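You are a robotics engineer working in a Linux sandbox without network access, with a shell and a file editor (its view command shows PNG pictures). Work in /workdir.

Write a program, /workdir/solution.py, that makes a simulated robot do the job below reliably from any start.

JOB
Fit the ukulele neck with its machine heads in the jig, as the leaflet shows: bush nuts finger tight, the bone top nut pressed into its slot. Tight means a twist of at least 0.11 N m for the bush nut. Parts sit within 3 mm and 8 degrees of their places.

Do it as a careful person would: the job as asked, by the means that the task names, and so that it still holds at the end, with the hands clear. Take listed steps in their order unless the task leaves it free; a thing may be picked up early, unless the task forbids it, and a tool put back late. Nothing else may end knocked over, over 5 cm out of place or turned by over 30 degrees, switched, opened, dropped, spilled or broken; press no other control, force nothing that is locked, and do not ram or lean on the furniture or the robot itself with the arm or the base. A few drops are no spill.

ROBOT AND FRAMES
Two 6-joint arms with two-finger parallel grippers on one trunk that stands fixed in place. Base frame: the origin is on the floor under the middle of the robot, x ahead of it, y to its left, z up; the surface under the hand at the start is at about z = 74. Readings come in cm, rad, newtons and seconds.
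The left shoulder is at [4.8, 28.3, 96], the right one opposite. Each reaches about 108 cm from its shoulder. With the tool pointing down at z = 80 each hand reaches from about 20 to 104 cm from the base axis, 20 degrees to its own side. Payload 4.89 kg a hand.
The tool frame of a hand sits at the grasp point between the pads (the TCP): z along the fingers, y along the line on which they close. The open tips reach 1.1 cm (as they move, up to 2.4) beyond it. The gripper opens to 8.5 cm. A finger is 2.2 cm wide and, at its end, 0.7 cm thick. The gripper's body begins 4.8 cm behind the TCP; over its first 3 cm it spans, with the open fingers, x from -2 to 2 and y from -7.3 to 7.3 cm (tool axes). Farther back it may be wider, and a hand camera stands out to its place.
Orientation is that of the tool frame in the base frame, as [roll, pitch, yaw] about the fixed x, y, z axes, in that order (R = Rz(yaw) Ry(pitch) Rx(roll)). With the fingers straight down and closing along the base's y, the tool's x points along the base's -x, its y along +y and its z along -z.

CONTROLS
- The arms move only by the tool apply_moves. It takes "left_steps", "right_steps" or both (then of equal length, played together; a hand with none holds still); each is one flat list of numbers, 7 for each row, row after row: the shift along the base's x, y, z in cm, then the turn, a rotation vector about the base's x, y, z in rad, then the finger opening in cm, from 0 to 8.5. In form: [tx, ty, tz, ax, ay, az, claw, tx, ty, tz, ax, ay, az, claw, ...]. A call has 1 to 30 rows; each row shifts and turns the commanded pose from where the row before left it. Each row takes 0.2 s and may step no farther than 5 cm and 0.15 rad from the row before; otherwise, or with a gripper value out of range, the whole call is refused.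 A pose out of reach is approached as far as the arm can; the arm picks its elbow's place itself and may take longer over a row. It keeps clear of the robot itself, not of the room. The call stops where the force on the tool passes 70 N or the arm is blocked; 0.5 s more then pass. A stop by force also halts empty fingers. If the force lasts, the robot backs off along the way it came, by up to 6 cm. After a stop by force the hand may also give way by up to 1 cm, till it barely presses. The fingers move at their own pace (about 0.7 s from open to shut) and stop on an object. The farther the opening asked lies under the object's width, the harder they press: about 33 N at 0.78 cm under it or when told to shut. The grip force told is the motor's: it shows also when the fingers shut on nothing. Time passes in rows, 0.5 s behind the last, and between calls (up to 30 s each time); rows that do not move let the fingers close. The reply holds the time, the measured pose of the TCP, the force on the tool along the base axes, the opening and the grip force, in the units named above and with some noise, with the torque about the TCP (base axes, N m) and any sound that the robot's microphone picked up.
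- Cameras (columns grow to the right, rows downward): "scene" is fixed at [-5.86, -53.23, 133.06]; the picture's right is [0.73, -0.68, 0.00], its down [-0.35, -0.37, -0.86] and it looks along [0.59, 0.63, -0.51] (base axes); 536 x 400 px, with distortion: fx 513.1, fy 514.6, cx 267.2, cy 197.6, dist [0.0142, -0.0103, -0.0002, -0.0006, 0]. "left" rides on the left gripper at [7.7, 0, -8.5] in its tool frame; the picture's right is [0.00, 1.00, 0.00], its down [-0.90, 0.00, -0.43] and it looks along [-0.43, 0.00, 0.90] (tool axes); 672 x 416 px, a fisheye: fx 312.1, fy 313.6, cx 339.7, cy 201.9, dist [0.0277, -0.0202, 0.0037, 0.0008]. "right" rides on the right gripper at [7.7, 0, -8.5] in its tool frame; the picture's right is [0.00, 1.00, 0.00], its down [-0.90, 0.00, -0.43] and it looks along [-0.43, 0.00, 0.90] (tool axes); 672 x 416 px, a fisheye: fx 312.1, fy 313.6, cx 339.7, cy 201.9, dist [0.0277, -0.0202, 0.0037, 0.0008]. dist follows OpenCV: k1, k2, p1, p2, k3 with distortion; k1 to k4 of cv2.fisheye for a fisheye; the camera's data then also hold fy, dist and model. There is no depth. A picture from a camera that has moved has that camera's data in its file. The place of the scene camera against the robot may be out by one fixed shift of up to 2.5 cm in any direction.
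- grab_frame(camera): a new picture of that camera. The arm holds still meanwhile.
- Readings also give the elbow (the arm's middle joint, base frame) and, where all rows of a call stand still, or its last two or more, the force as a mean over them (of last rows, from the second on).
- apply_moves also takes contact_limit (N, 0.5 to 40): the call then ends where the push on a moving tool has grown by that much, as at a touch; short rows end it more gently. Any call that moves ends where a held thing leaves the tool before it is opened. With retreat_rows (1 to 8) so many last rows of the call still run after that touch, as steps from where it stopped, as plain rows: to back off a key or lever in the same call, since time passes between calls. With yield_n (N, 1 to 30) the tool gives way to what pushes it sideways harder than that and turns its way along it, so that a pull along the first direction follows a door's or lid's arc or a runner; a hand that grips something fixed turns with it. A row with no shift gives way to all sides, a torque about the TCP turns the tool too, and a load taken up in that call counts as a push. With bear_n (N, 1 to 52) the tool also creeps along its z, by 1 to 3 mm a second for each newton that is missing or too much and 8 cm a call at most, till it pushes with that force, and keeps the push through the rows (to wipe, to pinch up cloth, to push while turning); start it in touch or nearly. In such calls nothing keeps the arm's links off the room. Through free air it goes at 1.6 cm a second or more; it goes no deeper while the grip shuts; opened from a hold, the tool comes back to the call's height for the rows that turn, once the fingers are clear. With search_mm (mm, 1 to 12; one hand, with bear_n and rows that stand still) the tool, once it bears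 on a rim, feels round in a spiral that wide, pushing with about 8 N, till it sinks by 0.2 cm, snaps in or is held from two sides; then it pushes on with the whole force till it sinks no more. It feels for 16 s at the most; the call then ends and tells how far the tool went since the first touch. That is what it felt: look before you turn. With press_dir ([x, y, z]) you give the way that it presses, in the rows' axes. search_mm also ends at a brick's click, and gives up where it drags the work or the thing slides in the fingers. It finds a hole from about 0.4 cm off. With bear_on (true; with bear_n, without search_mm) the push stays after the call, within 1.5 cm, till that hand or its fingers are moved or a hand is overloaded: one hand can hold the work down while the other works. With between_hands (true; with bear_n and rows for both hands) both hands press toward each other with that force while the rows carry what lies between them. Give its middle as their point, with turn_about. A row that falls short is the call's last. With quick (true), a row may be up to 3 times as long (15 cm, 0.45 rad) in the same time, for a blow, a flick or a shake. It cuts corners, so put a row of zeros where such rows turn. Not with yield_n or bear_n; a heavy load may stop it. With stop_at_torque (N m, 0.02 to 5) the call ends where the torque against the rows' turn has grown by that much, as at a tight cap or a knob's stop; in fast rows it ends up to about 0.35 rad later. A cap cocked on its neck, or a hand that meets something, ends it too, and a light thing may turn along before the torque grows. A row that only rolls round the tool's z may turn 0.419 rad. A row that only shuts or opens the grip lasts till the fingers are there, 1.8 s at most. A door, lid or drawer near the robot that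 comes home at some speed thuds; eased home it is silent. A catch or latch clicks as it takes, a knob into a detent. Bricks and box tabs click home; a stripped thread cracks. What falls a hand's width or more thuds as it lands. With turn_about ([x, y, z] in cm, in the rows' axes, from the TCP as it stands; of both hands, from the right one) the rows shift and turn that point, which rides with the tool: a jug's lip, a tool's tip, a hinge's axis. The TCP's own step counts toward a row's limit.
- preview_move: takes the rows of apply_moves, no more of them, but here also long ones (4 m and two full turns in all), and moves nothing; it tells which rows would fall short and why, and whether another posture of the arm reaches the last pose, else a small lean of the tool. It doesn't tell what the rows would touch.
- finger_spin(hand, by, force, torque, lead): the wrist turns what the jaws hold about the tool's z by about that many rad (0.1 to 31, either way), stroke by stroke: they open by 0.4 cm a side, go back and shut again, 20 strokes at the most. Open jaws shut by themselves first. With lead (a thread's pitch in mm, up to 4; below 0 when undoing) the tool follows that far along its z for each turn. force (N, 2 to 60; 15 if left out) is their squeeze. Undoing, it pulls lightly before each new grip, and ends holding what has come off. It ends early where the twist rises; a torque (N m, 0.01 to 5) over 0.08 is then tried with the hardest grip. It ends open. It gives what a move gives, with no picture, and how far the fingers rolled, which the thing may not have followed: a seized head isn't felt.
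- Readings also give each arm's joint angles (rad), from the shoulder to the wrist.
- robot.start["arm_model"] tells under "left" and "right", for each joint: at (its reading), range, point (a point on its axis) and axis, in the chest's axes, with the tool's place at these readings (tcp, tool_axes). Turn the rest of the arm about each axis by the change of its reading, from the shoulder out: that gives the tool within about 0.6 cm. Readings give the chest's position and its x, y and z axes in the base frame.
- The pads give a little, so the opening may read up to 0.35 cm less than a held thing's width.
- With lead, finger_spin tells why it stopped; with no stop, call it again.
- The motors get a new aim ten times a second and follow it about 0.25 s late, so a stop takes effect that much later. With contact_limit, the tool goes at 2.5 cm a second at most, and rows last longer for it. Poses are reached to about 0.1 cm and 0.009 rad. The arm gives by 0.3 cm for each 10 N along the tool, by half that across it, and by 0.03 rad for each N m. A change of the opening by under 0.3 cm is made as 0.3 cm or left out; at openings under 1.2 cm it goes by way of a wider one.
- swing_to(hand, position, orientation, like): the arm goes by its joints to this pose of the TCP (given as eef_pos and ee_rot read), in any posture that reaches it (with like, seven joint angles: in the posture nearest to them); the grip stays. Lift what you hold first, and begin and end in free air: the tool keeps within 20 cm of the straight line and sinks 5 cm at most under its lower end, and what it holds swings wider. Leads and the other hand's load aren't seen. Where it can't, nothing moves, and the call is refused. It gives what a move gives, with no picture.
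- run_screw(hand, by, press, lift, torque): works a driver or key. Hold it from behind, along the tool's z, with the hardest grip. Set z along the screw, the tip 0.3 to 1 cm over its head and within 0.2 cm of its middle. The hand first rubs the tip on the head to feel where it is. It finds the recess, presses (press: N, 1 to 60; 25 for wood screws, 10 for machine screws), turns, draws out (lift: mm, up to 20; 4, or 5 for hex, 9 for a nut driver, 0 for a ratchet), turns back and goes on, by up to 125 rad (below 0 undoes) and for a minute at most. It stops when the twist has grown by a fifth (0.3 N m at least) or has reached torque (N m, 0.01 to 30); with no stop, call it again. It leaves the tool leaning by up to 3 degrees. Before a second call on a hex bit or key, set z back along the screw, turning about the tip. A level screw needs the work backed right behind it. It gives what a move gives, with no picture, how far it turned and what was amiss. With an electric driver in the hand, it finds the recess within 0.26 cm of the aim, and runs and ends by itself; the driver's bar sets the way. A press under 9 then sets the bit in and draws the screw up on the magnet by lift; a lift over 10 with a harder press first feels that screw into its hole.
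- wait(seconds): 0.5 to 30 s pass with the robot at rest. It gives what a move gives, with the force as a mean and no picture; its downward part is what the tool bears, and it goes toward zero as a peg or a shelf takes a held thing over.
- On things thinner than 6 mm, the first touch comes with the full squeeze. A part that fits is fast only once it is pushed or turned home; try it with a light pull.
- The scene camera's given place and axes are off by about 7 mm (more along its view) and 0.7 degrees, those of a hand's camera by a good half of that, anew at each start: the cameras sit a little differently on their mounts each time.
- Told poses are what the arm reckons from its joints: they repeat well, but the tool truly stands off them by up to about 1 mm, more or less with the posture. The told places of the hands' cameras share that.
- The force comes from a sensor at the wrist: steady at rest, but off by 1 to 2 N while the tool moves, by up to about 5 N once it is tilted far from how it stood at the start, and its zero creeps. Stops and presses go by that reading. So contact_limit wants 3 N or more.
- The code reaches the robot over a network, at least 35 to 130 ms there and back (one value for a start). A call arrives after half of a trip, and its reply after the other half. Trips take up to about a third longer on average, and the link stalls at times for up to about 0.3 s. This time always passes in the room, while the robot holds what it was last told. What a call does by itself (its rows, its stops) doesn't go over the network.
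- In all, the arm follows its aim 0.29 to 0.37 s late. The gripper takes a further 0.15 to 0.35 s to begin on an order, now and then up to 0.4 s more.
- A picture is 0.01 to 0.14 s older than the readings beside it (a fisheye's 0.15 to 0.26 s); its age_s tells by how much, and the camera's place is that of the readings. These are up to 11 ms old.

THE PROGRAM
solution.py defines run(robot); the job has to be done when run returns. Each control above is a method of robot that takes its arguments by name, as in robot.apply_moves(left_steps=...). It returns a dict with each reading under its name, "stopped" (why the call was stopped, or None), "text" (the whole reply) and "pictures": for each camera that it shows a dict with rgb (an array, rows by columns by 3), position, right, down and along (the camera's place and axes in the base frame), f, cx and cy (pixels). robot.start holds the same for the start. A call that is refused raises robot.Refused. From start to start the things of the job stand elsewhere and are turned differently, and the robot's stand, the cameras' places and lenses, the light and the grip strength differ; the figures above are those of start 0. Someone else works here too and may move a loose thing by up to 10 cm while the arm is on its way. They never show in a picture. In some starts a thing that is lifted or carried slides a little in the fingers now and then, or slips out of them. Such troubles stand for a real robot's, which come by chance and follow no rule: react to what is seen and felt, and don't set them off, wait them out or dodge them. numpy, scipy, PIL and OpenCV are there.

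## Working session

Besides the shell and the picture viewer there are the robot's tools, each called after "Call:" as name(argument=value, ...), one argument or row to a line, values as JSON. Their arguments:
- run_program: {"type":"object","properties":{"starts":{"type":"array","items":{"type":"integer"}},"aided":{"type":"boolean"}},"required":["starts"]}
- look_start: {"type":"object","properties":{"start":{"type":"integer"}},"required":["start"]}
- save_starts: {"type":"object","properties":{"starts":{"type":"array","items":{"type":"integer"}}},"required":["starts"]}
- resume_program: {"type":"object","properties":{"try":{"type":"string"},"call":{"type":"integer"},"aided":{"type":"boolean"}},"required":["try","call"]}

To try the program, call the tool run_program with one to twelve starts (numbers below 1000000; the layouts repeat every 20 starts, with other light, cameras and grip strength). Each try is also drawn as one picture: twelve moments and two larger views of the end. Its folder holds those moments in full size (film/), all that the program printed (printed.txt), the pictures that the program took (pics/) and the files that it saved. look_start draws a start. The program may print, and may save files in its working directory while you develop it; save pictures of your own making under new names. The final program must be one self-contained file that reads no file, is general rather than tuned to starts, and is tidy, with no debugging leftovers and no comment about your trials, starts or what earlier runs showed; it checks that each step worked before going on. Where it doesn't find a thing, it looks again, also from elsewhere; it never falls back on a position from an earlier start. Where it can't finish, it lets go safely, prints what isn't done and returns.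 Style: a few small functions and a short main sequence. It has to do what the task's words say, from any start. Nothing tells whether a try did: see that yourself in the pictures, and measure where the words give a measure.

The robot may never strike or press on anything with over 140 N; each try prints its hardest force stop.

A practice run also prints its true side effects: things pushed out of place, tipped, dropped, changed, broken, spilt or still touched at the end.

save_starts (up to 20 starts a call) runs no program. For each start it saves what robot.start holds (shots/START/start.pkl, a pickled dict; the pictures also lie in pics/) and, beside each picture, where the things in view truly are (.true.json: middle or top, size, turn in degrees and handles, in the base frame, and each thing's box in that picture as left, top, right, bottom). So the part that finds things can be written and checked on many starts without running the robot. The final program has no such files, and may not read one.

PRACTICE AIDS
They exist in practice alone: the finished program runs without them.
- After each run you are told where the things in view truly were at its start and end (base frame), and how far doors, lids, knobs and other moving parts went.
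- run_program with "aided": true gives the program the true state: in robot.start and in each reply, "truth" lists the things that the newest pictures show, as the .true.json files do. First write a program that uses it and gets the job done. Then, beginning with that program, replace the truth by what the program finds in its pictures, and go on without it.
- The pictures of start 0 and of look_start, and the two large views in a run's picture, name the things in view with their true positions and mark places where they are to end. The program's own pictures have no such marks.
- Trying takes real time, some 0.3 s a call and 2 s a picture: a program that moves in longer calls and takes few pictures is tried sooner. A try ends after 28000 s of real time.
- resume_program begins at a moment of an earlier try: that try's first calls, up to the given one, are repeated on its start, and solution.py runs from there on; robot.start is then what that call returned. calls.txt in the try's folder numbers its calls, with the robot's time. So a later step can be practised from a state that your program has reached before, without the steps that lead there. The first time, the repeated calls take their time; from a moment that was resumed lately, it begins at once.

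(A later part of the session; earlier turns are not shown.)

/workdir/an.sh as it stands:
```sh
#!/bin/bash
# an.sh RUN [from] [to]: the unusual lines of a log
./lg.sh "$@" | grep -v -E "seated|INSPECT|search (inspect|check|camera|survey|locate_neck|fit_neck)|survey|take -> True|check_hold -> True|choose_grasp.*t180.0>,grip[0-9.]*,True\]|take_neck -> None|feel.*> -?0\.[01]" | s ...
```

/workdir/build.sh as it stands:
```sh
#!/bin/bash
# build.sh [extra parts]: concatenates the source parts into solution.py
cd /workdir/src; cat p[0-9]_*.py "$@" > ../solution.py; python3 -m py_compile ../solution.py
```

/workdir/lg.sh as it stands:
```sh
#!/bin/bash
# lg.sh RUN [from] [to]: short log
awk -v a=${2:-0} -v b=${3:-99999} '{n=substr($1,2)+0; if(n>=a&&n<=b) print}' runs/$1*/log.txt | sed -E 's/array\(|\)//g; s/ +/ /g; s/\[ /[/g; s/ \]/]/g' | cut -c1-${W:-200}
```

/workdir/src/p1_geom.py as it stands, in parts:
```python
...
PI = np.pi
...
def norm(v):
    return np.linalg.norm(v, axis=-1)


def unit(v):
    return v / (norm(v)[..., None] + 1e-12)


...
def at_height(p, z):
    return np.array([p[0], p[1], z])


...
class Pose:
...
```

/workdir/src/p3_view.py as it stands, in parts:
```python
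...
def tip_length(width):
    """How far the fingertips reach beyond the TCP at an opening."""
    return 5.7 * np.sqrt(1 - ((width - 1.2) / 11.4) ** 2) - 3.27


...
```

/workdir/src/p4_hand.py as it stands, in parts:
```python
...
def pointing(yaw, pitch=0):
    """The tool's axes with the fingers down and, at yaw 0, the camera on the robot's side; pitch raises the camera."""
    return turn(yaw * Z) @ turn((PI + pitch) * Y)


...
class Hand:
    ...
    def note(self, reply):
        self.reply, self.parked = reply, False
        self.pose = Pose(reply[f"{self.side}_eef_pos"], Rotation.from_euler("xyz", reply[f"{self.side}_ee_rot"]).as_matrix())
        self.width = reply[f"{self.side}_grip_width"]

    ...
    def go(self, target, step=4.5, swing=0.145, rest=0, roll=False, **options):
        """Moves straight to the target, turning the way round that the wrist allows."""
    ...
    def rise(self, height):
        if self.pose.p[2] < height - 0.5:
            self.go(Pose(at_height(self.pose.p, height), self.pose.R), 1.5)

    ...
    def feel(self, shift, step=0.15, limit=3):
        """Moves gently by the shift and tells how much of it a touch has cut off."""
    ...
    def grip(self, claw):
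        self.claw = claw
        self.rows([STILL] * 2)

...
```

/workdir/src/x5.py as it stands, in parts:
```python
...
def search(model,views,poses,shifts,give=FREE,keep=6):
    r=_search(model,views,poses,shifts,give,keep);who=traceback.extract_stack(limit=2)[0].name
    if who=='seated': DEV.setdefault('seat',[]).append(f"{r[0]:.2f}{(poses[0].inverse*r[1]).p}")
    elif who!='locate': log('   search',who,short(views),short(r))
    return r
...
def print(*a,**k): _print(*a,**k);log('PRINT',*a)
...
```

Call:
run_program(
  starts=[161,172,173,174],
  aided=true,
)

```text
start 161: the program ran to its end; ended at 2588 s after 1169 calls; force stops 0; side effects: none; picture: runs/043_start161/film.png
truly, at the start (base frame, cm): ukulele neck middle [54.3, -13.5, 76.7], turned -7.0 degrees; machine head middle [47.8, 8.9, 76.3], turned 26.0 degrees; bush washer middle [53.3, -7.5, 75.7], turned -90.0 degrees; machine head middle [39.4, 17.8, 76.3], turned 38.0 degrees; bush washer middle [53.3, -11.7, 75.8], turned -90.0 degrees; machine head middle [62.8, 23.8, 76.3], turned -55.0 degrees; bush washer middle [53.2, -16.2, 75.7], turned -93.0 degrees; machine head middle [49.0, 18.5, 76.3], turned 30.0 degrees; bush washer middle [53.3, -20.1, 75.7], turned -90.0 degrees; bush nut middle [46.9, -0.3, 74.4], turned 164.0 degrees; bush nut middle [52.9, -31.0, 74.4], turned -162.0 degrees; bush nut middle [53.6, -1.3, 74.4], turned -118.0 degrees; bush nut middle [54.2, -24.2, 75.2], turned 1.0 degrees; bone top nut middle [41.2, -27.8, 74.5], turned 59.0 degrees; address label middle [58.8, 34.0, 81.5], turned -90.0 degrees; label feeder middle [63.1, 34.0, 77.7], turned -90.0 degrees
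truly, at the end (base frame, cm): ukulele neck middle [64.1, -5.2, 77.5], turned -90.0 degrees; machine head middle [67.5, 12.0, 77.5], turned -92.0 degrees; bush washer middle [61.9, 7.0, 77.8], turned -120.0 degrees; machine head middle [67.5, 6.8, 77.5], turned -92.0 degrees; bush washer middle [66.1, 12.2, 77.8], turned -119.0 degrees; machine head middle [60.5, 7.2, 77.5], turned 88.0 degrees; bush washer middle [61.9, 12.2, 77.8], turned -117.0 degrees; machine head middle [60.5, 12.4, 77.5], turned 89.0 degrees; bush washer middle [66.1, 7.0, 77.8], turned -116.0 degrees; bush nut middle [61.9, 12.2, 78.3], turned 95.0 degrees; bush nut middle [61.9, 7.0, 78.3], turned -18.0 degrees; bush nut middle [66.1, 12.2, 78.3], turned -138.0 degrees; bush nut middle [66.1, 7.0, 78.3], turned 163.0 degrees; bone top nut middle [64.1, 3.3, 78.6], turned -89.0 degrees; blue mailer right outer wall middle [48.2, 50.2, 74.1], turned to -0.0 degrees (shut 90.0, open 0.0); new board middle [52.5, -50.0, 75.2], turned -90.0 degrees
truly, parts that move: blue mailer right outer wall turns from 90 (shut) to 0 (open) degrees: -0 at the start, -0 to -0 on the way, -0 at the end; blue mailer right front ear turns from 90 (shut) to 0 (open) degrees: -0 at the start, -0 to -0 on the way, -0 at the end; blue mailer right wall top turns from 90 (shut) to 0 (open) degrees: -0 at the start, -0 to -0 on the way, -0 at the end; blue mailer right inner wall turns from 90 (shut) to 0 (open) degrees: -0 at the start, -0 to -0 on the way, -0 at the end; blue mailer right lid wing turns from 90 (shut) to 0 (open) degrees: 0 at the start, 0 to 0 on the way, 0 at the end
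Trying again: dropped on purpose
Trying again: dropped on purpose
Trying again: stopped in row 5 (left hand): the held thing left the tool; the commanded pose is now the measured one
Trying again: stopped in row 3 (left hand): the held thing left the tool; the commanded pose is now the measured one
Done: machine heads into the jig
Done: neck onto the posts
Done: washers onto the posts
Trying again: stopped in row 4 (left hand): the held thing left the tool; the commanded pose is now the measured one
Done: bush nuts onto the posts
Done: bush nuts tight
Done: bone nut into its slot

start 172: the program ran to its end; ended at 2157 s after 888 calls; force stops 0; side effects: none; picture: runs/043_start172/film.png
truly, at the start (base frame, cm): ukulele neck middle [59.9, -7.2, 76.8], turned -160.0 degrees; machine head middle [63.3, 33.9, 76.3], turned -117.0 degrees; bush washer middle [58.3, 2.5, 75.7], turned -90.0 degrees; machine head middle [59.6, 18.5, 76.3], turned 157.0 degrees; bush washer middle [58.3, -1.7, 75.7], turned -90.0 degrees; machine head middle [48.4, 29.6, 76.3], turned 52.0 degrees; bush washer middle [58.3, -5.9, 75.7], turned -90.0 degrees; machine head middle [57.0, 11.6, 76.3], turned -71.0 degrees; bush washer middle [58.3, -10.1, 75.7], turned -90.0 degrees; bush nut middle [54.5, 2.5, 75.2], turned -90.0 degrees; bush nut middle [59.6, 6.3, 74.4], turned 7.0 degrees; bush nut middle [61.7, -6.3, 74.4], turned 63.0 degrees; bush nut middle [52.1, -17.1, 74.8], turned 45.0 degrees; bone top nut middle [61.7, -17.7, 74.3], turned 18.0 degrees; address label middle [63.8, 44.0, 81.5], turned -90.0 degrees; label feeder middle [68.1, 44.0, 77.7], turned -90.0 degrees
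truly, at the end (base frame, cm): ukulele neck middle [69.1, 4.8, 77.5], turned -90.0 degrees; machine head middle [65.5, 17.2, 77.5], turned 88.0 degrees; bush washer middle [71.1, 22.2, 77.8], turned -121.0 degrees; machine head middle [65.5, 22.4, 77.5], turned 89.0 degrees; bush washer middle [66.9, 22.2, 77.8], turned -122.0 degrees; machine head middle [72.5, 22.0, 77.5], turned -92.0 degrees; bush washer middle [71.0, 17.0, 77.8], turned -125.0 degrees; machine head middle [72.5, 16.8, 77.5], turned -92.0 degrees; bush washer middle [66.9, 17.0, 77.8], turned -120.0 degrees; bush nut middle [66.9, 17.0, 78.3], turned -139.0 degrees; bush nut middle [66.9, 22.2, 78.3], turned -129.0 degrees; bush nut middle [71.1, 17.0, 78.3], turned -170.0 degrees; bush nut middle [71.1, 22.2, 78.3], turned 160.0 degrees; bone top nut middle [69.1, 13.3, 78.5], turned 90.0 degrees; phaser pedal middle [60.0, -56.0, 78.3], turned -90.0 degrees; blue mailer right inner wall middle [53.2, 53.9, 74.1], turned to -0.0 degrees (shut 90.0, open 0.0)
truly, parts that move: blue mailer right inner wall turns from 90 (shut) to 0 (open) degrees: -0 at the start, -0 to -0 on the way, -0 at the end
Trying again: dropped on purpose
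Trying again: dropped on purpose
Done: machine heads into the jig
Done: neck onto the posts
Done: washers onto the posts
Done: bush nuts onto the posts
Done: bush nuts tight
Trying again: a bone nut isn't where it was last seen
Done: bone nut into its slot

start 173: the program ran to its end; ended at 2308 s after 962 calls; force stops 0; side effects: none; picture: runs/043_start173/film.png
truly, at the start (base frame, cm): ukulele neck middle [48.9, 1.4, 76.7], turned -86.0 degrees; machine head middle [66.5, 32.5, 76.3], turned 151.0 degrees; bush washer middle [63.3, 2.5, 75.7], turned -90.0 degrees; machine head middle [59.0, 17.6, 76.3], turned -12.0 degrees; bush washer middle [63.3, -1.7, 75.7], turned -90.0 degrees; machine head middle [49.0, 28.1, 76.3], turned 141.0 degrees; bush washer middle [63.3, -5.9, 75.7], turned -90.0 degrees; machine head middle [60.5, 11.2, 76.3], turned -89.0 degrees; bush washer middle [63.3, -10.1, 75.7], turned -90.0 degrees; bush nut middle [59.5, 6.6, 74.4], turned 112.0 degrees; bush nut middle [66.8, 10.3, 74.4], turned -94.0 degrees; bush nut middle [67.2, -18.0, 74.4], turned 57.0 degrees; bush nut middle [60.2, -18.9, 74.8], turned 12.0 degrees; bone top nut middle [65.6, -14.4, 75.2], turned -87.0 degrees; address label middle [68.8, 44.0, 81.5], turned -90.0 degrees; fittings board middle [61.5, -6.5, 74.8], turned -90.0 degrees
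truly, at the end (base frame, cm): ukulele neck middle [74.0, 4.8, 77.5], turned -90.0 degrees; machine head middle [77.5, 16.8, 77.5], turned -92.0 degrees; bush washer middle [71.9, 22.2, 77.8], turned -119.0 degrees; machine head middle [70.5, 22.4, 77.5], turned 88.0 degrees; bush washer middle [71.9, 17.0, 77.8], turned -121.0 degrees; machine head middle [77.5, 22.0, 77.5], turned -92.0 degrees; bush washer middle [76.1, 22.2, 77.8], turned -120.0 degrees; machine head middle [70.5, 17.2, 77.5], turned 88.0 degrees; bush washer middle [76.1, 17.0, 77.8], turned -120.0 degrees; bush nut middle [71.9, 17.0, 78.3], turned -19.0 degrees; bush nut middle [76.1, 17.0, 78.3], turned 39.0 degrees; bush nut middle [71.9, 22.2, 78.3], turned -81.0 degrees; bush nut middle [76.1, 22.2, 78.3], turned 161.0 degrees; bone top nut middle [74.0, 13.3, 78.7], turned -90.0 degrees; blue mailer right front ear middle [50.3, 61.3, 74.1], turned to -0.0 degrees (shut 90.0, open 0.0); blue mailer right inner wall middle [58.2, 53.9, 74.1], turned to -0.0 degrees (shut 90.0, open 0.0)
truly, parts that move: blue mailer right front ear turns from 90 (shut) to 0 (open) degrees: -0 at the start, -0 to -0 on the way, -0 at the end; blue mailer right inner wall turns from 90 (shut) to 0 (open) degrees: -0 at the start, -0 to -0 on the way, -0 at the end
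Trying again: dropped on purpose
Trying again: dropped on purpose
Done: machine heads into the jig
Done: neck onto the posts
Done: washers onto the posts
Done: bush nuts onto the posts
Done: bush nuts tight
Done: bone nut into its slot

start 174: the program ran to its end; ended at 2207 s after 919 calls; force stops 0; side effects: none; picture: runs/043_start174/film.png
truly, at the start (base frame, cm): ukulele neck middle [55.0, -20.3, 76.5], turned -92.0 degrees; machine head middle [63.8, 21.8, 76.3], turned -53.0 degrees; bush washer middle [63.3, -2.5, 75.7], turned -90.0 degrees; machine head middle [61.2, 12.3, 76.3], turned -176.0 degrees; bush washer middle [63.3, -6.7, 75.7], turned -90.0 degrees; machine head middle [51.0, 30.3, 76.3], turned 47.0 degrees; bush washer middle [63.3, -10.9, 75.7], turned -90.0 degrees; machine head middle [62.9, 4.0, 76.3], turned -179.0 degrees; bush washer middle [63.3, -15.1, 75.7], turned -90.0 degrees; bush nut middle [45.3, 3.3, 74.4], turned -91.0 degrees; bush nut middle [45.0, -5.6, 74.4], turned 143.0 degrees; bush nut middle [67.4, 5.8, 74.4], turned -59.0 degrees; bone top nut middle [65.7, -24.1, 75.0], turned -150.0 degrees; neck stand middle [51.0, -1.8, 74.8], turned -90.0 degrees; new board middle [62.5, -45.0, 75.2], turned -90.0 degrees; address label middle [68.8, 39.0, 81.5], turned -90.0 degrees
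truly, at the end (base frame, cm): ukulele neck middle [74.2, -0.2, 77.5], turned -89.0 degrees; machine head middle [70.5, 12.2, 77.5], turned 88.0 degrees; bush washer middle [71.9, 12.0, 77.8], turned -119.0 degrees; machine head middle [70.5, 17.4, 77.5], turned 89.0 degrees; bush washer middle [76.1, 17.2, 77.8], turned -117.0 degrees; machine head middle [77.5, 17.0, 77.5], turned -92.0 degrees; bush washer middle [71.9, 17.2, 77.8], turned -119.0 degrees; machine head middle [77.5, 11.8, 77.5], turned -92.0 degrees; bush washer middle [76.1, 12.0, 77.8], turned 62.0 degrees; bush nut middle [76.1, 17.2, 78.3], turned 42.0 degrees; bush nut middle [76.1, 12.0, 78.3], turned 103.0 degrees; bush nut middle [71.9, 17.2, 78.3], turned 71.0 degrees; bush nut middle [71.9, 12.0, 78.3], turned 162.0 degrees; bone top nut middle [74.1, 8.3, 78.6], turned -89.0 degrees; blue mailer right front ear middle [50.3, 56.3, 74.1], turned to -0.0 degrees (shut 90.0, open 0.0); blue mailer right inner wall middle [58.2, 48.9, 74.1], turned to -0.0 degrees (shut 90.0, open 0.0)
truly, parts that move: blue mailer right front ear turns from 90 (shut) to 0 (open) degrees: -0 at the start, -0 to -0 on the way, -0 at the end; blue mailer right inner wall turns from 90 (shut) to 0 (open) degrees: -0 at the start, -0 to -0 on the way, -0 at the end; blue mailer right wall top turns from 90 (shut) to 0 (open) degrees: -0 at the start, -0 to -0 on the way, -0 at the end
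Trying again: dropped on purpose
Trying again: dropped on purpose
Trying again: stopped in row 3 (left hand): the held thing left the tool; the commanded pose is now the measured one
Done: machine heads into the jig
Done: neck onto the posts
Done: washers onto the posts
Done: bush nuts onto the posts
Done: bush nuts tight
Done: bone nut into its slot
```

```bash
cd /workdir; ./an.sh 043_start161 | grep -v -E "insert -> True|PRINT|free_spot|set_down|feel left -(4\.|1\.[12][0-9]*) ->| spin " | cut -c1-130
```

```text
[39] locate machine head -> [0.64,<[48.17 7.49 74.07] y116.6 t0.0>]
[49] DROPPED ON PURPOSE machine head <[46. 26.5 74.] y158.8 t180.0>
[89] locate machine head -> [0.65,<[40.09 16.55 74.08] y127.9 t0.0>]
[98] !! apply_moves None ['heard: thud']
[99] DROPPED ON PURPOSE machine head <[52. 8.5 74.] y143.9 t180.0>
[141] locate machine head -> [0.63,<[49.41 17.25 74.08] y118.1 t0.0>]
[147] !! apply_moves stopped in row 5 (left hand: the held thing left the tool; the commanded pose is now the measured one []
[188] locate machine head -> [0.62,<[49.44 16.82 74.04] y110.4 t0.0>]
[221] locate machine head -> [0.55,<[61.42 23.1 74.01] y35.1 t0.0>]
[251] locate machine head -> [0.56,<[52.43 12.29 75.19] y110.6 t93.7>]
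[251] choose_grasp -> [<[49.25 11.1 76.9] y-159.3 t154.2>,<[-2.32 -0. 3.01] y90.0 t112.0>,grip0.95,False]
[277] locate machine head -> [0.62,<[51.99 5.54 74.04] y-37.9 t0.0>]
[312] locate machine head -> [0.45,<[44.77 27.59 75.38] y140.0 t103.8>]
[312] choose_grasp -> [<[42.16 29.78 76.8] y140.0 t154.2>,<[-2.45 0. 2.76] y-180.0 t102.0>,grip0.95,False]
[314] feel left -4.74 -> 1.32
[315] take -> False
[328] locate machine head -> [0.45,<[44.93 27.69 75.39] y138.6 t103.9>]
[328] choose_grasp -> [<[42.84 29.47 76.81] y139.8 t154.2>,<[-1.85 0. 2.46] y180.0 t101.9>,grip0.95,False]
[330] feel left -4.71 -> 1.67
[331] take -> False
[343] locate machine head -> [0.43,<[45.29 27.62 75.48] y137.2 t106.7>]
[343] choose_grasp -> [<[42.7 30.04 76.69] y136.9 t154.2>,<[-2.67 0. 2.63] y180.0 t99.1>,grip0.95,False]
[345] feel left -4.77 -> 1.38
[346] take -> False
[359] locate machine head -> [0.45,<[45.42 27.91 75.41] y136.8 t103.9>]
[359] choose_grasp -> [<[42.89 30.19 76.83] y138.2 t154.2>,<[-2.45 0. 2.76] y180.0 t101.9>,grip0.95,False]
[361] feel left -4.65 -> 1.27
[362] take -> False
[375] locate machine head -> [0.46,<[45.61 27.99 75.43] y136.7 t103.8>]
[375] choose_grasp -> [<[43.77 29.7 76.85] y137.2 t154.2>,<[-1.65 0. 2.37] y180.0 t102.0>,grip0.95,False]
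[377] feel left -4.68 -> 1.76
[378] take -> False
[390] locate machine head -> [0.44,<[45.91 28.18 75.39] y137.4 t103.7>]
[390] choose_grasp -> [<[43.42 30.5 76.82] y136.9 t154.2>,<[-2.45 0. 2.76] y-180.0 t102.0>,grip0.95,False]
[392] feel left -4.66 -> 1.26
[393] take -> False
[406] locate machine head -> [0.43,<[46.13 28.23 75.38] y134.8 t103.9>]
[406] choose_grasp -> [<[43.75 30.65 76.79] y134.4 t154.2>,<[-2.45 0. 2.75] y-180.0 t101.9>,grip0.95,False]
[408] feel left -4.76 -> 1.33
[409] take -> False
[422] locate machine head -> [0.45,<[46.48 28.35 75.39] y135.4 t103.8>]
[422] choose_grasp -> [<[44.09 30.77 76.81] y134.5 t154.2>,<[-2.45 0. 2.76] y180.0 t102.0>,grip0.95,False]
[428] !! apply_moves stopped in row 3 (left hand: the held thing left the tool; the commanded pose is now the measured one []
[469] locate machine head -> [0.44,<[46.92 27.71 75.07] y-40.9 t87.8>]
[469] choose_grasp -> [<[45.21 30.24 77.09] y138.1 t159.2>,<[-2.4 0. 2.77] y-136.9 t106.7>,grip0.95,False]
[494] locate machine head -> [0.61,<[52.04 8.7 74.09] y-141.0 t0.0>]
[555] feel right -3.65 -> 0.26
[555] lower_neck -> True
[601] locate washer -> [0.78,<[53.18 -16.23 75.63] y0.7 t0.0>]
[631] locate washer -> [0.76,<[53.22 -7.54 75.65] y5.6 t0.0>]
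[664] locate washer -> [0.70,<[53.23 -20.13 75.64] y-3.0 t0.0>]
[692] locate washer -> [0.77,<[53.2 -11.77 75.61] y4.2 t0.0>]
[700] check_hold -> False
[720] locate washer -> [0.74,<[51.36 8.95 74.03] y3.6 t0.0>]
[720] choose_grasp -> [<[50.94 8.81 76.45] y18.6 t145.6>,<[-1. 0. 2.25] y18.0 t145.6>,grip1.8,True]
[724] feel left -2.9 -> 0.42
[729] take -> False
[742] locate washer -> [0.73,<[51.3 9.19 74.12] y-2.0 t0.0>]
[742] choose_grasp -> [<[51.73 9.06 76.54] y163.0 t145.6>,<[-1. 0. 2.25] y162.0 t145.6>,grip1.8,True]
[746] feel left -2.9 -> 0.39
[751] take -> False
[764] locate washer -> [0.71,<[51.24 9.16 74.05] y-1.9 t0.0>]
[764] choose_grasp -> [<[51.37 9.58 76.47] y-106.9 t145.6>,<[-1. 0. 2.25] y-102.5 t145.6>,grip1.8,True]
[768] feel left -2.9 -> 0.48
[773] take -> False
[786] locate washer -> [0.74,<[51.18 8.92 74.06] y-2.6 t0.0>]
[786] choose_grasp -> [<[51.28 8.49 76.48] y102.4 t145.6>,<[-1. 0. 2.25] y102.5 t145.6>,grip1.8,True]
[790] feel left -2.9 -> 0.43
[816] locate bush nut -> [0.72,<[46.83 -0.36 74.5] y15.2 t0.0>]
[849] locate bush nut -> [0.72,<[52.92 -31. 74.48] y48.6 t0.0>]
[849] choose_grasp -> [<[52.93 -30.6 76.61] y-91.4 t180.0>,<[0.4 -0. 2.13] y-140.0 t180.0>,grip1.65,False]
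[861] feel right -4. -> 1.46
[878] locate bush nut -> [0.68,<[52.02 9.96 74.47] y6.7 t0.0>]
[905] locate bush nut -> [0.71,<[53.5 -1.33 74.45] y32.0 t0.0>]
[913] !! apply_moves stopped in row 4 (left hand: the held thing left the tool; the commanded pose is now the measured one []
[954] locate bush nut -> [0.67,<[54.12 -24.23 75.21] y31.6 t0.0>]
[983] locate bush nut -> [0.75,<[52.99 2.09 74.48] y13.3 t0.0>]
[1030] !! finger_spin the twist at the wrist rose to the torque asked for []
[1051] !! finger_spin the twist at the wrist rose to the torque asked for []
[1080] !! finger_spin the twist at the wrist rose to the torque asked for []
[1115] !! finger_spin the twist at the wrist rose to the torque asked for []
[1130] locate bone nut -> [0.69,<[41.09 -27.86 74.47] y58.9 t0.0>]
[1156] !! apply_moves None ['heard: snap']
[1156] bear {'bear_n': 26} <[64.39 3.22 81.06] y-179.5 t179.9>
[1169] END real 4428
```

```bash
cd /workdir; for s in 161 172 173 174; do echo == $s; ./lg.sh 043_start$s | grep -E "seated bone|bear|heard|END" | grep -v -E "seated bone.*False" | cut -c1-140; done; ./lg.sh 043_start173 | grep -E "spin" | cut -c1-420 | head -8
```

```text
== 161
[98 199s] !! apply_moves None ['heard: thud']
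[1156 2567s] !! apply_moves None ['heard: snap']
[1156 2567s] bear {'bear_n': 26} <[64.39 3.22 81.06] y-179.5 t179.9>
[1166 2580s] seated bone nut 0.58[-0.03 0.01 0.05] True
[1169 2588s] END real 4428
== 172
[875 2136s] bear {'bear_n': 26} <[69.11 13.32 81.1] y-179.7 t179.7>
[876 2138s] !! apply_moves None ['heard: snap']
[885 2149s] seated bone nut 0.61[-0.01 0.01 -0.05] True
[888 2157s] END real 3733
== 173
[337 661s] bear {'bear_n': 6} <[74.05 5.14 79.64] y-90.0 t179.4>
[949 2286s] !! apply_moves None ['heard: snap']
[949 2286s] bear {'bear_n': 26} <[74.05 13.29 81.1] y-179.9 t179.5>
[950 2289s] !! apply_moves None ['heard: pop']
[959 2300s] seated bone nut 0.63[0.01 0.04 0.13] True
[962 2308s] END real 3883
== 174
[404 787s] bear {'bear_n': 6} <[74.1 -0.06 79.67] y-90.2 t179.5>
[906 2185s] !! apply_moves None ['heard: snap']
[906 2185s] bear {'bear_n': 26} <[74.16 8.42 81.11] y-179.2 t179.8>
[916 2199s] seated bone nut 0.60[-0.01 0.01 -0.01] True
[919 2207s] END real 3878
[733 1396s] spin ['time: 1396.1', 'left_eef_pos: [71.88, 22.15, 80.48]', 'left_ee_rot: [-3.124, -0.003, 0.372]', 'left_ft_force: [-0.2, -0.2, 0.7]', 'left_mean force: [-0.16, 0.0, 0.58]', 'left_torque
[733 1396s] spin left 18 0.17 -> False
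[739 1468s] spin ['time: 1468.5', 'left_eef_pos: [71.88, 22.21, 80.44]', 'left_ee_rot: [-3.142, 0.005, 0.373]', 'left_ft_force: [-0.2, -0.3, 0.4]', 'left_mean force: [-0.14, -0.25, 0.26]', 'left_torqu
[739 1468s] spin left 18 0.17 -> False
[744 1501s] !! finger_spin the twist at the wrist rose to the torque asked for []
[744 1501s] spin ['time: 1501.4', 'left_eef_pos: [71.94, 22.19, 80.6]', 'left_ee_rot: [-3.141, -0.005, -2.976]', 'left_ft_force: [-0.2, 0.2, 0.5]', 'left_mean force: [-0.14, 0.23, 0.48]', 'left_torque
[744 1501s] spin left 18 0.17 -> True
[759 1587s] spin ['time: 1587.2', 'left_eef_pos: [71.85, 17.01, 80.52]', 'left_ee_rot: [-3.138, 0.016, 0.288]', 'left_ft_force: [-0.2, -0.1, -0.1]', 'left_mean force: [-0.25, -0.37, -0.26]', 'left_tor
```

```bash
cd /workdir; cat > src/x7.py <<'E'

def devhand(robot,side='left',claw=0.0):
    h=Hand.__new__(Hand);h.robot=robot;h.side=side;h.claw=claw;h.base=np.array([6,42. if side=='left' else -42,0]);h.held=None
    h.note(robot.apply_moves(**{side+'_steps':[0,0,0,0,0,0,claw]*2}));return h
def run(robot):
    h=devhand(robot,'left',3.0);rng=np.random.default_rng(0)
    def washer():
        r=robot.grab_frame(camera='left');return min((t for t in r['truth'] if 'washer' in t['name']),key=lambda t:norm(np.array(t['centre'])-h.pose(2*Z)))
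    h.rise(80);t=washer();yaw=PI/2
    for pitch,pre in((.6,.07),(.3,.07),(.15,.07),(.3,-.06),(.9,.07)):
      out=[]
      for off in(-.2,0,.2,.4,.7):
        if pitch<.2: off*=2
        try:
            h.claw=3;Rk=pointing(yaw,pitch);flatx=unit(Rk[:,0]*(1,1,0));c=np.array(t['centre'])
            tool=Pose(at_height(c-off*flatx,74)-Rk@(-1.1,0,tip_length(1.8)),Rk)
            h.go(tool+1.2*Z,rest=1);h.feel(-1.7*Z,.25);h.go(h.pose+-pre*Z);e=(tool.p-h.pose.p)@flatx;F=h.reply['left_ft_force'][2]
            h.grip(1.3);w=h.width;h.go(h.pose+1*Z,.5,rest=1);w2=h.width;t2=washer()
            out.append(f"[{off+e:.2f} F{F:.0f} w{w:.2f} {w2:.2f} z{t2['centre'][2]-74:.1f} t{t2['tilt']}]")
            if w2>1.5: h.feel(-1.5*Z,.25);h.grip(3);h.go(h.pose+1*Z,rest=1);t=washer()
            else: t=t2
        except Setback as e: out.append('LOST');h.grip(3);t=washer()
      print(pitch,pre,*out)
E
./build.sh x7.py; ./lg.sh 037_start46 298 303
```

```text
[298 534s] free_spot left 0 -> <[62.5 10. 74.] y150.5 t180.0>
[303 542s] DROPPED ON PURPOSE washer <[62.5 10. 74.] y150.5 t180.0>
[303 542s] PRINT Trying again: dropped on purpose
```

Call:
resume_program(
  try="037_start46",
  call=303,
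  aided=true,
)

```text
start 46: the program ran to its end; ended at 779 s after 178 calls; force stops 0; side effects: none; picture: runs/044_start46/film.png
truly, at the start (base frame, cm): ukulele neck middle [51.5, 6.7, 76.7], turned 93.0 degrees; machine head middle [61.7, 14.0, 76.3], turned -171.0 degrees; bush washer middle [63.3, -7.5, 75.7], turned -90.0 degrees; machine head middle [62.4, 25.3, 76.3], turned -164.0 degrees; bush washer middle [63.3, -11.7, 75.7], turned -90.0 degrees; machine head middle [62.5, 4.8, 76.3], turned 94.0 degrees; bush washer middle [63.3, -15.9, 75.7], turned -90.0 degrees; machine head middle [60.9, 0.1, 76.3], turned -93.0 degrees; bush washer middle [63.3, -20.1, 75.7], turned -90.0 degrees; bush nut middle [45.1, -20.4, 74.4], turned 162.0 degrees; bush nut middle [70.1, -29.2, 74.4], turned -19.0 degrees; bush nut middle [59.8, -29.8, 74.4], turned 32.0 degrees; bush nut middle [63.5, -3.9, 74.4], turned 49.0 degrees; bone top nut middle [56.3, -18.6, 74.5], turned -172.0 degrees; address label middle [68.8, 34.0, 81.5], turned -90.0 degrees; fittings board middle [61.5, -16.5, 74.8], turned -90.0 degrees
truly, at the end (base frame, cm): ukulele neck middle [74.0, -5.2, 77.5], turned -90.0 degrees; machine head middle [70.4, 7.2, 77.5], turned 89.0 degrees; bush washer middle [63.5, 10.6, 74.1], turned -166.0 degrees; machine head middle [77.5, 12.0, 77.5], turned -90.0 degrees; bush washer middle [63.3, -11.7, 75.7], turned -90.0 degrees; machine head middle [77.5, 6.8, 77.5], turned -90.0 degrees; bush washer middle [63.3, -15.9, 75.7], turned -90.0 degrees; machine head middle [70.4, 12.3, 77.5], turned 90.0 degrees; bush washer middle [63.3, -20.1, 75.7], turned -90.0 degrees; bush nut middle [45.1, -20.4,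 74.4], turned 162.0 degrees; bush nut middle [70.1, -29.2, 74.4], turned -19.0 degrees; bush nut middle [59.8, -29.8, 74.4], turned 32.0 degrees; bush nut middle [63.5, -3.9, 74.4], turned 49.0 degrees; bone top nut middle [56.3, -18.6, 74.5], turned -172.0 degrees; neck stand middle [51.0, -6.8, 74.8], turned -90.0 degrees; label feeder middle [73.1, 34.0, 77.7], turned -90.0 degrees
truly, parts that move: blue mailer right inner wall turns from 90 (shut) to 0 (open) degrees: -0 at the start, -0 to -0 on the way, 0 at the end; blue mailer right front ear turns from 90 (shut) to 0 (open) degrees: -0 at the start, -0 to -0 on the way, -0 at the end; blue mailer front wall turns from 90 (shut) to 0 (open) degrees: -0 at the start, -0 to -0 on the way, -0 at the end; blue mailer right wall top turns from 90 (shut) to 0 (open) degrees: -0 at the start, -0 to -0 on the way, -0 at the end; blue mailer right back ear turns from 90 (shut) to 0 (open) degrees: -0 at the start, -0 to -0 on the way, -0 at the end
0.6 0.07 [-0.23 F4 w1.23 1.23 z0.1 t0] LOST [0.20 F4 w1.11 1.41 z0.1 t0] LOST [0.68 F4 w1.32 1.35 z0.1 t0]
0.3 0.07 [-0.21 F4 w1.29 1.29 z0.1 t0] [-0.00 F4 w1.32 1.29 z0.1 t0] [0.23 F4 w1.23 1.20 z0.1 t0] [0.45 F3 w1.35 1.32 z0.1 t0] [0.70 F4 w1.29 1.23 z0.1 t0]
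0.15 0.07 [-0.41 F3 w1.29 1.29 z0.1 t0] [-0.08 F3 w1.68 1.68 z0.9 t0] LOST LOST [1.37 F3 w1.29 1.23 z0.1 t0]
0.3 -0.06 LOST [0.01 F1 w1.68 1.68 z1.0 t0] [0.23 F1 w1.71 1.71 z1.0 t1] LOST [0.75 F1 w1.23 1.23 z0.1 t0]
0.9 0.07 [-0.19 F4 w1.77 1.77 z1.0 t1] [-0.02 F5 w1.77 1.77 z1.0 t0] LOST [0.38 F4 w1.17 1.17 z0.1 t0] [0.70 F5 w1.32 1.35 z0.1 t0]
```

```bash
cd /workdir; cat > src/x7.py <<'E'

def devhand(robot,side='left',claw=0.0):
    h=Hand.__new__(Hand);h.robot=robot;h.side=side;h.claw=claw;h.base=np.array([6,42. if side=='left' else -42,0]);h.held=None
    h.note(robot.apply_moves(**{side+'_steps':[0,0,0,0,0,0,claw]*2}));return h
def run(robot):
    h=devhand(robot,'left',3.0);rng=np.random.default_rng(0)
    def washer():
        r=robot.grab_frame(camera='left');return min((t for t in r['truth'] if 'washer' in t['name']),key=lambda t:norm(np.array(t['centre'])-h.pose(2*Z)))
    h.rise(80);t=washer();yaw=PI/2
    for pitch,off in((0,1.1),(.15,.3),(.45,.05),(1.0,-.12)):
     for pre in(-.06,.07,.3):
      out=[]
      for shut in(1.7,1.7,1.5,1.5):
        try:
            h.claw=2.5;Rk=pointing(yaw,pitch);flatx=unit(Rk[:,0]*(1,1,0));c=np.array(t['centre'])
            tool=Pose(at_height(c-off*flatx,74)-Rk@(-1.1,0,tip_length(1.8)),Rk)
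            h.go(tool+.9*Z,rest=1);h.feel(-1.4*Z,.25);h.go(h.pose+-pre*Z);F=h.reply['left_ft_force'][2]
            h.grip(shut);w=h.width;out.append(f"| F{F:.0f} w{w:.2f} g{h.reply['left_gripper_force']:.0f}");h.go(h.pose+1*Z,.5,rest=1);t=washer()
            out.append(f"z{t['centre'][2]-74:.1f} t{t['tilt']}")
            if t['centre'][2]>74.5: h.feel(-1.5*Z,.25);h.grip(2.5);h.go(h.pose+.8*Z,rest=1);t=washer()
        except Setback as e: out.append('LOST');h.grip(2.5);t=washer()
      print(pitch,pre,*out)
E
./build.sh x7.py
```

```text
(no output)
```

Call:
resume_program(
  try="037_start46",
  call=303,
  aided=true,
)

```text
start 46: the program ran to its end; ended at 1015 s after 374 calls; force stops 0; side effects: none; picture: runs/045_start46/film.png
truly, at the start (base frame, cm): ukulele neck middle [51.5, 6.7, 76.7], turned 93.0 degrees; machine head middle [61.7, 14.0, 76.3], turned -171.0 degrees; bush washer middle [63.3, -7.5, 75.7], turned -90.0 degrees; machine head middle [62.4, 25.3, 76.3], turned -164.0 degrees; bush washer middle [63.3, -11.7, 75.7], turned -90.0 degrees; machine head middle [62.5, 4.8, 76.3], turned 94.0 degrees; bush washer middle [63.3, -15.9, 75.7], turned -90.0 degrees; machine head middle [60.9, 0.1, 76.3], turned -93.0 degrees; bush washer middle [63.3, -20.1, 75.7], turned -90.0 degrees; bush nut middle [45.1, -20.4, 74.4], turned 162.0 degrees; bush nut middle [70.1, -29.2, 74.4], turned -19.0 degrees; bush nut middle [59.8, -29.8, 74.4], turned 32.0 degrees; bush nut middle [63.5, -3.9, 74.4], turned 49.0 degrees; bone top nut middle [56.3, -18.6, 74.5], turned -172.0 degrees; address label middle [68.8, 34.0, 81.5], turned -90.0 degrees; fittings board middle [61.5, -16.5, 74.8], turned -90.0 degrees
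truly, at the end (base frame, cm): ukulele neck middle [74.0, -5.2, 77.5], turned -90.0 degrees; machine head middle [70.4, 7.2, 77.5], turned 89.0 degrees; bush washer middle [63.8, 9.1, 74.1], turned -134.0 degrees; machine head middle [77.5, 12.0, 77.5], turned -90.0 degrees; bush washer middle [63.3, -11.7, 75.7], turned -90.0 degrees; machine head middle [77.5, 6.8, 77.5], turned -90.0 degrees; bush washer middle [63.3, -15.9, 75.7], turned -90.0 degrees; machine head middle [70.4, 12.3, 77.5], turned 90.0 degrees; bush washer middle [63.3, -20.1, 75.7], turned -90.0 degrees; bush nut middle [45.1, -20.4, 74.4], turned 162.0 degrees; bush nut middle [70.1, -29.2, 74.4], turned -19.0 degrees; bush nut middle [59.8, -29.8, 74.4], turned 32.0 degrees; bush nut middle [63.5, -3.9, 74.4], turned 49.0 degrees; bone top nut middle [56.3, -18.6, 74.5], turned -172.0 degrees; neck stand middle [51.0, -6.8, 74.8], turned -90.0 degrees; label feeder middle [73.1, 34.0, 77.7], turned -90.0 degrees
0 -0.06 | F1 w1.68 g0 z0.1 t0 | F1 w1.68 g0 z0.1 t0 | F1 w1.53 g0 z0.1 t0 | F1 w1.53 g0 z0.1 t0
0 0.07 | F3 w1.53 g1 z0.1 t0 | F3 w1.71 g0 z0.1 t0 | F3 w1.53 g0 z0.1 t0 | F3 w1.53 g0 z0.1 t0
0 0.3 | F8 w1.56 g1 z0.1 t0 | F8 w1.68 g2 z0.1 t0 | F7 w1.53 g1 z0.1 t0 | F8 w1.56 g1 z0.1 t0
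0.15 -0.06 | F1 w1.71 g0 z0.1 t0 | F1 w1.71 g0 z0.1 t0 | F0 w1.53 g0 z0.1 t0 | F1 w1.53 g0 z0.1 t0
0.15 0.07 | F3 w1.56 g1 z0.1 t0 | F4 w1.65 g3 z0.1 t0 | F3 w1.56 g1 z0.1 t0 | F3 w1.20 g2 z0.1 t0
0.15 0.3 | F7 w1.71 g8 z0.1 t0 LOST | F7 w1.77 g6 z0.7 t3 | F7 w1.71 g6 z0.7 t0
0.45 -0.06 | F1 w1.77 g2 z1.1 t0 | F1 w1.71 g0 z0.1 t0 | F2 w1.65 g3 z1.0 t1 | F2 w1.65 g4 z1.1 t0
0.45 0.07 | F3 w1.77 g0 z0.1 t0 | F3 w1.71 g5 z1.0 t0 | F4 w1.77 g8 z1.0 t0 | F4 w1.77 g7 z1.0 t1
0.45 0.3 | F8 w1.77 g1 z0.7 t0 | F8 w1.77 g6 z0.7 t1 | F8 w1.77 g8 z0.7 t0 | F8 w1.77 g8 z0.7 t1
1.0 -0.06 | F2 w1.71 g2 z1.0 t0 | F2 w1.77 g1 z1.1 t0 LOST | F2 w1.77 g9 z1.1 t0
1.0 0.07 LOST | F5 w1.77 g2 z1.0 t0 | F5 w1.77 g10 z1.0 t1 | F5 w1.77 g8 z1.0 t0
1.0 0.3 LOST | F10 w1.77 g6 z0.7 t0 | F11 w1.77 g7 z0.7 t0 | F11 w1.77 g7 z0.7 t0
```

```bash
cd /workdir; cat > src/x7.py <<'E'

def devhand(robot,side='left',claw=0.0):
    h=Hand.__new__(Hand);h.robot=robot;h.side=side;h.claw=claw;h.base=np.array([6,42. if side=='left' else -42,0]);h.held=None
    h.note(robot.apply_moves(**{side+'_steps':[0,0,0,0,0,0,claw]*2}));return h
def run(robot):
    h=devhand(robot,'left',3.0);rng=np.random.default_rng(0)
    def washer():
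        r=robot.grab_frame(camera='left');return min((t for t in r['truth'] if 'washer' in t['name']),key=lambda t:norm(np.array(t['centre'])-h.pose(2*Z)))
    h.rise(80);t=washer()
    for pitch,claw,shut,yaw in((.45,3,1.5,1.5),(.6,3,1.5,1.0),(.6,2.6,1.5,.5),(.6,2.6,1.35,0),(.75,3,1.5,.5),(.75,3,1.35,1.2)):
      out=[]
      for off in(-.35,-.2,-.05,.1,.25,.4):
        try:
            h.claw=claw;Rk=pointing(yaw,pitch);flatx=unit(Rk[:,0]*(1,1,0));c=np.array(t['centre'])+Rk[:,1]*rng.uniform(-.15,.15)
            tool=Pose(at_height(c-off*flatx,74)-Rk@(-1.1,0,tip_length(1.8)),Rk)
            h.go(tool+.9*Z,rest=1);h.feel(-1.4*Z,.25);h.go(h.pose+-.25*Z);e=(tool.p-h.pose.p)@flatx
            h.grip(shut);w=h.width;out.append(f"| {off+e:.2f} g{h.reply['left_gripper_force']:.0f}");h.go(h.pose+1.3*Z,.5,rest=1);t=washer()
            out.append(f"t{t['tilt']}" if t['centre'][2]>74.5 else 'NO')
            if t['centre'][2]>74.5: h.feel(-1.5*Z,.25);h.grip(2.5);h.go(h.pose+.8*Z,rest=1);t=washer()
        except Setback as e: out.append('LOST');h.grip(2.5);t=washer()
      print(pitch,claw,shut,*out)
E
./build.sh x7.py
```

```text
(no output)
```

Call:
resume_program(
  try="037_start46",
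  call=303,
  aided=true,
)

```text
start 46: the program ran to its end; ended at 907 s after 273 calls; force stops 0; side effects: none; picture: runs/046_start46/film.png
truly, at the start (base frame, cm): ukulele neck middle [51.5, 6.7, 76.7], turned 93.0 degrees; machine head middle [61.7, 14.0, 76.3], turned -171.0 degrees; bush washer middle [63.3, -7.5, 75.7], turned -90.0 degrees; machine head middle [62.4, 25.3, 76.3], turned -164.0 degrees; bush washer middle [63.3, -11.7, 75.7], turned -90.0 degrees; machine head middle [62.5, 4.8, 76.3], turned 94.0 degrees; bush washer middle [63.3, -15.9, 75.7], turned -90.0 degrees; machine head middle [60.9, 0.1, 76.3], turned -93.0 degrees; bush washer middle [63.3, -20.1, 75.7], turned -90.0 degrees; bush nut middle [45.1, -20.4, 74.4], turned 162.0 degrees; bush nut middle [70.1, -29.2, 74.4], turned -19.0 degrees; bush nut middle [59.8, -29.8, 74.4], turned 32.0 degrees; bush nut middle [63.5, -3.9, 74.4], turned 49.0 degrees; bone top nut middle [56.3, -18.6, 74.5], turned -172.0 degrees; address label middle [68.8, 34.0, 81.5], turned -90.0 degrees; fittings board middle [61.5, -16.5, 74.8], turned -90.0 degrees
truly, at the end (base frame, cm): ukulele neck middle [74.0, -5.2, 77.5], turned -90.0 degrees; machine head middle [70.4, 7.2, 77.5], turned 89.0 degrees; bush washer middle [58.7, 9.3, 74.1], turned -140.0 degrees; machine head middle [77.5, 12.0, 77.5], turned -90.0 degrees; bush washer middle [63.3, -11.7, 75.7], turned -90.0 degrees; machine head middle [77.5, 6.8, 77.5], turned -90.0 degrees; bush washer middle [63.3, -15.9, 75.7], turned -90.0 degrees; machine head middle [70.4, 12.3, 77.5], turned 90.0 degrees; bush washer middle [63.3, -20.1, 75.7], turned -90.0 degrees; bush nut middle [45.1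, -20.4, 74.4], turned 162.0 degrees; bush nut middle [70.1, -29.2, 74.4], turned -19.0 degrees; bush nut middle [59.8, -29.8, 74.4], turned 32.0 degrees; bush nut middle [63.5, -3.9, 74.4], turned 49.0 degrees; bone top nut middle [56.3, -18.6, 74.5], turned -172.0 degrees; neck stand middle [51.0, -6.8, 74.8], turned -90.0 degrees; address label middle [68.8, 34.0, 81.5], turned -90.0 degrees
0.45 3 1.5 LOST | -0.23 g8 LOST | -0.06 g8 t1 | 0.10 g0 NO | 0.32 g4 LOST | 0.44 g0 NO
0.6 3 1.5 | -0.35 g8 t0 | -0.18 g8 t0 | -0.04 g7 t0 | 0.09 g8 t0 | 0.24 g4 t0 | 0.40 g2 NO
0.6 2.6 1.5 | -0.33 g5 LOST | -0.22 g7 LOST | -0.04 g6 t2 LOST | 0.19 g0 NO | 0.40 g3 NO
0.6 2.6 1.35 | -0.32 g15 LOST | -0.22 g15 t1 | -0.05 g13 t1 | 0.16 g14 LOST | 0.23 g4 LOST | 0.44 g4 LOST
0.75 3 1.5 | -0.31 g6 LOST | -0.18 g8 t0 | -0.05 g11 t0 | 0.08 g0 NO | 0.21 g2 NO | 0.36 g2 NO
0.75 3 1.35 LOST | -0.19 g1 LOST | -0.08 g13 LOST | 0.06 g0 NO | 0.29 g0 NO | 0.37 g0 NO
```

```bash
cd /workdir; for s in 161 172 173 174; do echo == $s; ./lg.sh 043_start$s | grep -E "INSPECT.*> <|Done|spin left.*True" | python3 -c "
import sys,re,math
out=[]
for l in sys.stdin:
    m=re.search(r'> <\[(\S+) (\S+) (\S+)\] y(\S+) .*neck \[(\S+), (\S+),',l)
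    if m: out.append('%.2f/%s'%(float(m[2])+14.8*math.radians(float(m[4])),m[5][-3:]))
    else: out.append('|'+(l.split('Done:')[1].split()[0] if 'Done' in l else 'T'))
print(*out)"; ./lg.sh 043_start$s | grep INSPECT | head -1; done
```

```text
== 161
|machine 0.06/4.1 |neck 0.06/4.1 0.04/4.1 0.02/4.1 -0.03/4.0 -0.02/4.0 -0.02/4.0 -0.01/4.0 -0.01/4.0 -0.03/4.0 |washers -0.03/4.0 0.03/4.1 0.02/4.1 0.04/4.1 0.02/4.1 0.02/4.1 0.01/4.1 |bush 0.01/4.1 0.01/4.1 |T 0.25/4.3 0.25/4.3 0.25/4.3 |T 0.07/4.1 0.07/4.1 0.07/4.1 0.07/4.1 |T 0.07/4.1 0.07/4.1 0.07/4.1 0.07/4.1 0.07/4.1 |T 0.06/4.1 0.06/4.1 0.06/4.1 0.06/4.1 0.06/4.1 |bush 0.06/4.1 0.07/4.1 |bone
[33 45s] INSPECT <[63.96 9.55 75.22] y-89.8 t0.0> None truth neck [54.3, -13.5, 76.7]y-7t13 real 69
== 172
|machine 0.06/9.1 |neck 0.06/9.1 0.06/9.1 0.06/9.1 -0.03/9.0 -0.02/9.0 |washers -0.02/9.0 -0.01/9.0 0.02/9.0 0.03/9.0 0.05/9.1 |bush 0.05/9.1 0.05/9.1 |T 0.01/9.0 0.01/9.0 0.01/9.0 |T 0.03/9.1 0.03/9.1 0.03/9.1 0.03/9.1 |T 0.07/9.1 0.07/9.1 0.07/9.1 0.07/9.1 0.07/9.1 |T 0.06/9.1 0.06/9.1 0.06/9.1 0.06/9.1 0.06/9.1 |bush 0.06/9.1 0.06/9.1 0.09/9.1 0.06/9.1 0.05/9.1 |bone
[33 46s] INSPECT <[69.02 19.59 75.24] y-89.9 t0.0> None truth neck [59.9, -7.2, 76.8]y-160t2 real 72
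== 173
|machine 0.06/4.1 |neck 0.06/4.1 0.03/4.1 0.04/4.1 -0.04/4.0 -0.00/4.0 |washers -0.00/4.0 -0.04/4.0 -0.04/4.0 -0.03/4.0 -0.03/4.0 -0.05/4.0 -0.03/4.0 -0.06/4.0 -0.07/4.0 |bush -0.07/4.0 -0.07/4.0 |T -0.03/4.0 -0.03/4.0 -0.03/4.0 |T -0.02/4.0 -0.02/4.0 -0.02/4.0 -0.02/4.0 |T -0.01/4.0 -0.01/4.0 -0.01/4.0 -0.01/4.0 -0.01/4.0 |T 0.02/4.0 0.02/4.0 0.02/4.0 0.02/4.0 0.02/4.0 |bush 0.02/4.0 0.01/4.0 0.03/4.0 |bone
[33 46s] INSPECT <[73.98 19.61 75.13] y-89.9 t0.0> None truth neck [48.9, 1.4, 76.7]y-86t0 real 71
== 174
|machine 0.04/4.1 |neck 0.04/4.1 0.08/4.1 0.08/4.1 0.03/4.0 0.02/4.0 |washers 0.02/4.0 0.01/4.0 0.04/4.0 0.07/4.1 0.05/4.0 |bush 0.05/4.0 0.05/4.0 |T 0.17/4.2 0.17/4.2 0.17/4.2 |T 0.21/4.2 0.21/4.2 0.21/4.2 0.21/4.2 |T 0.17/4.2 0.17/4.2 0.17/4.2 0.17/4.2 0.17/4.2 |T 0.15/4.2 0.15/4.2 0.15/4.2 0.15/4.2 0.15/4.2 |bush 0.15/4.2 0.18/4.2 0.18/4.2 |bone
[33 45s] INSPECT <[74.04 14.72 75.21] y-89.9 t0.0> None truth neck [55.0, -20.3, 76.5]y-92t13 real 68
```

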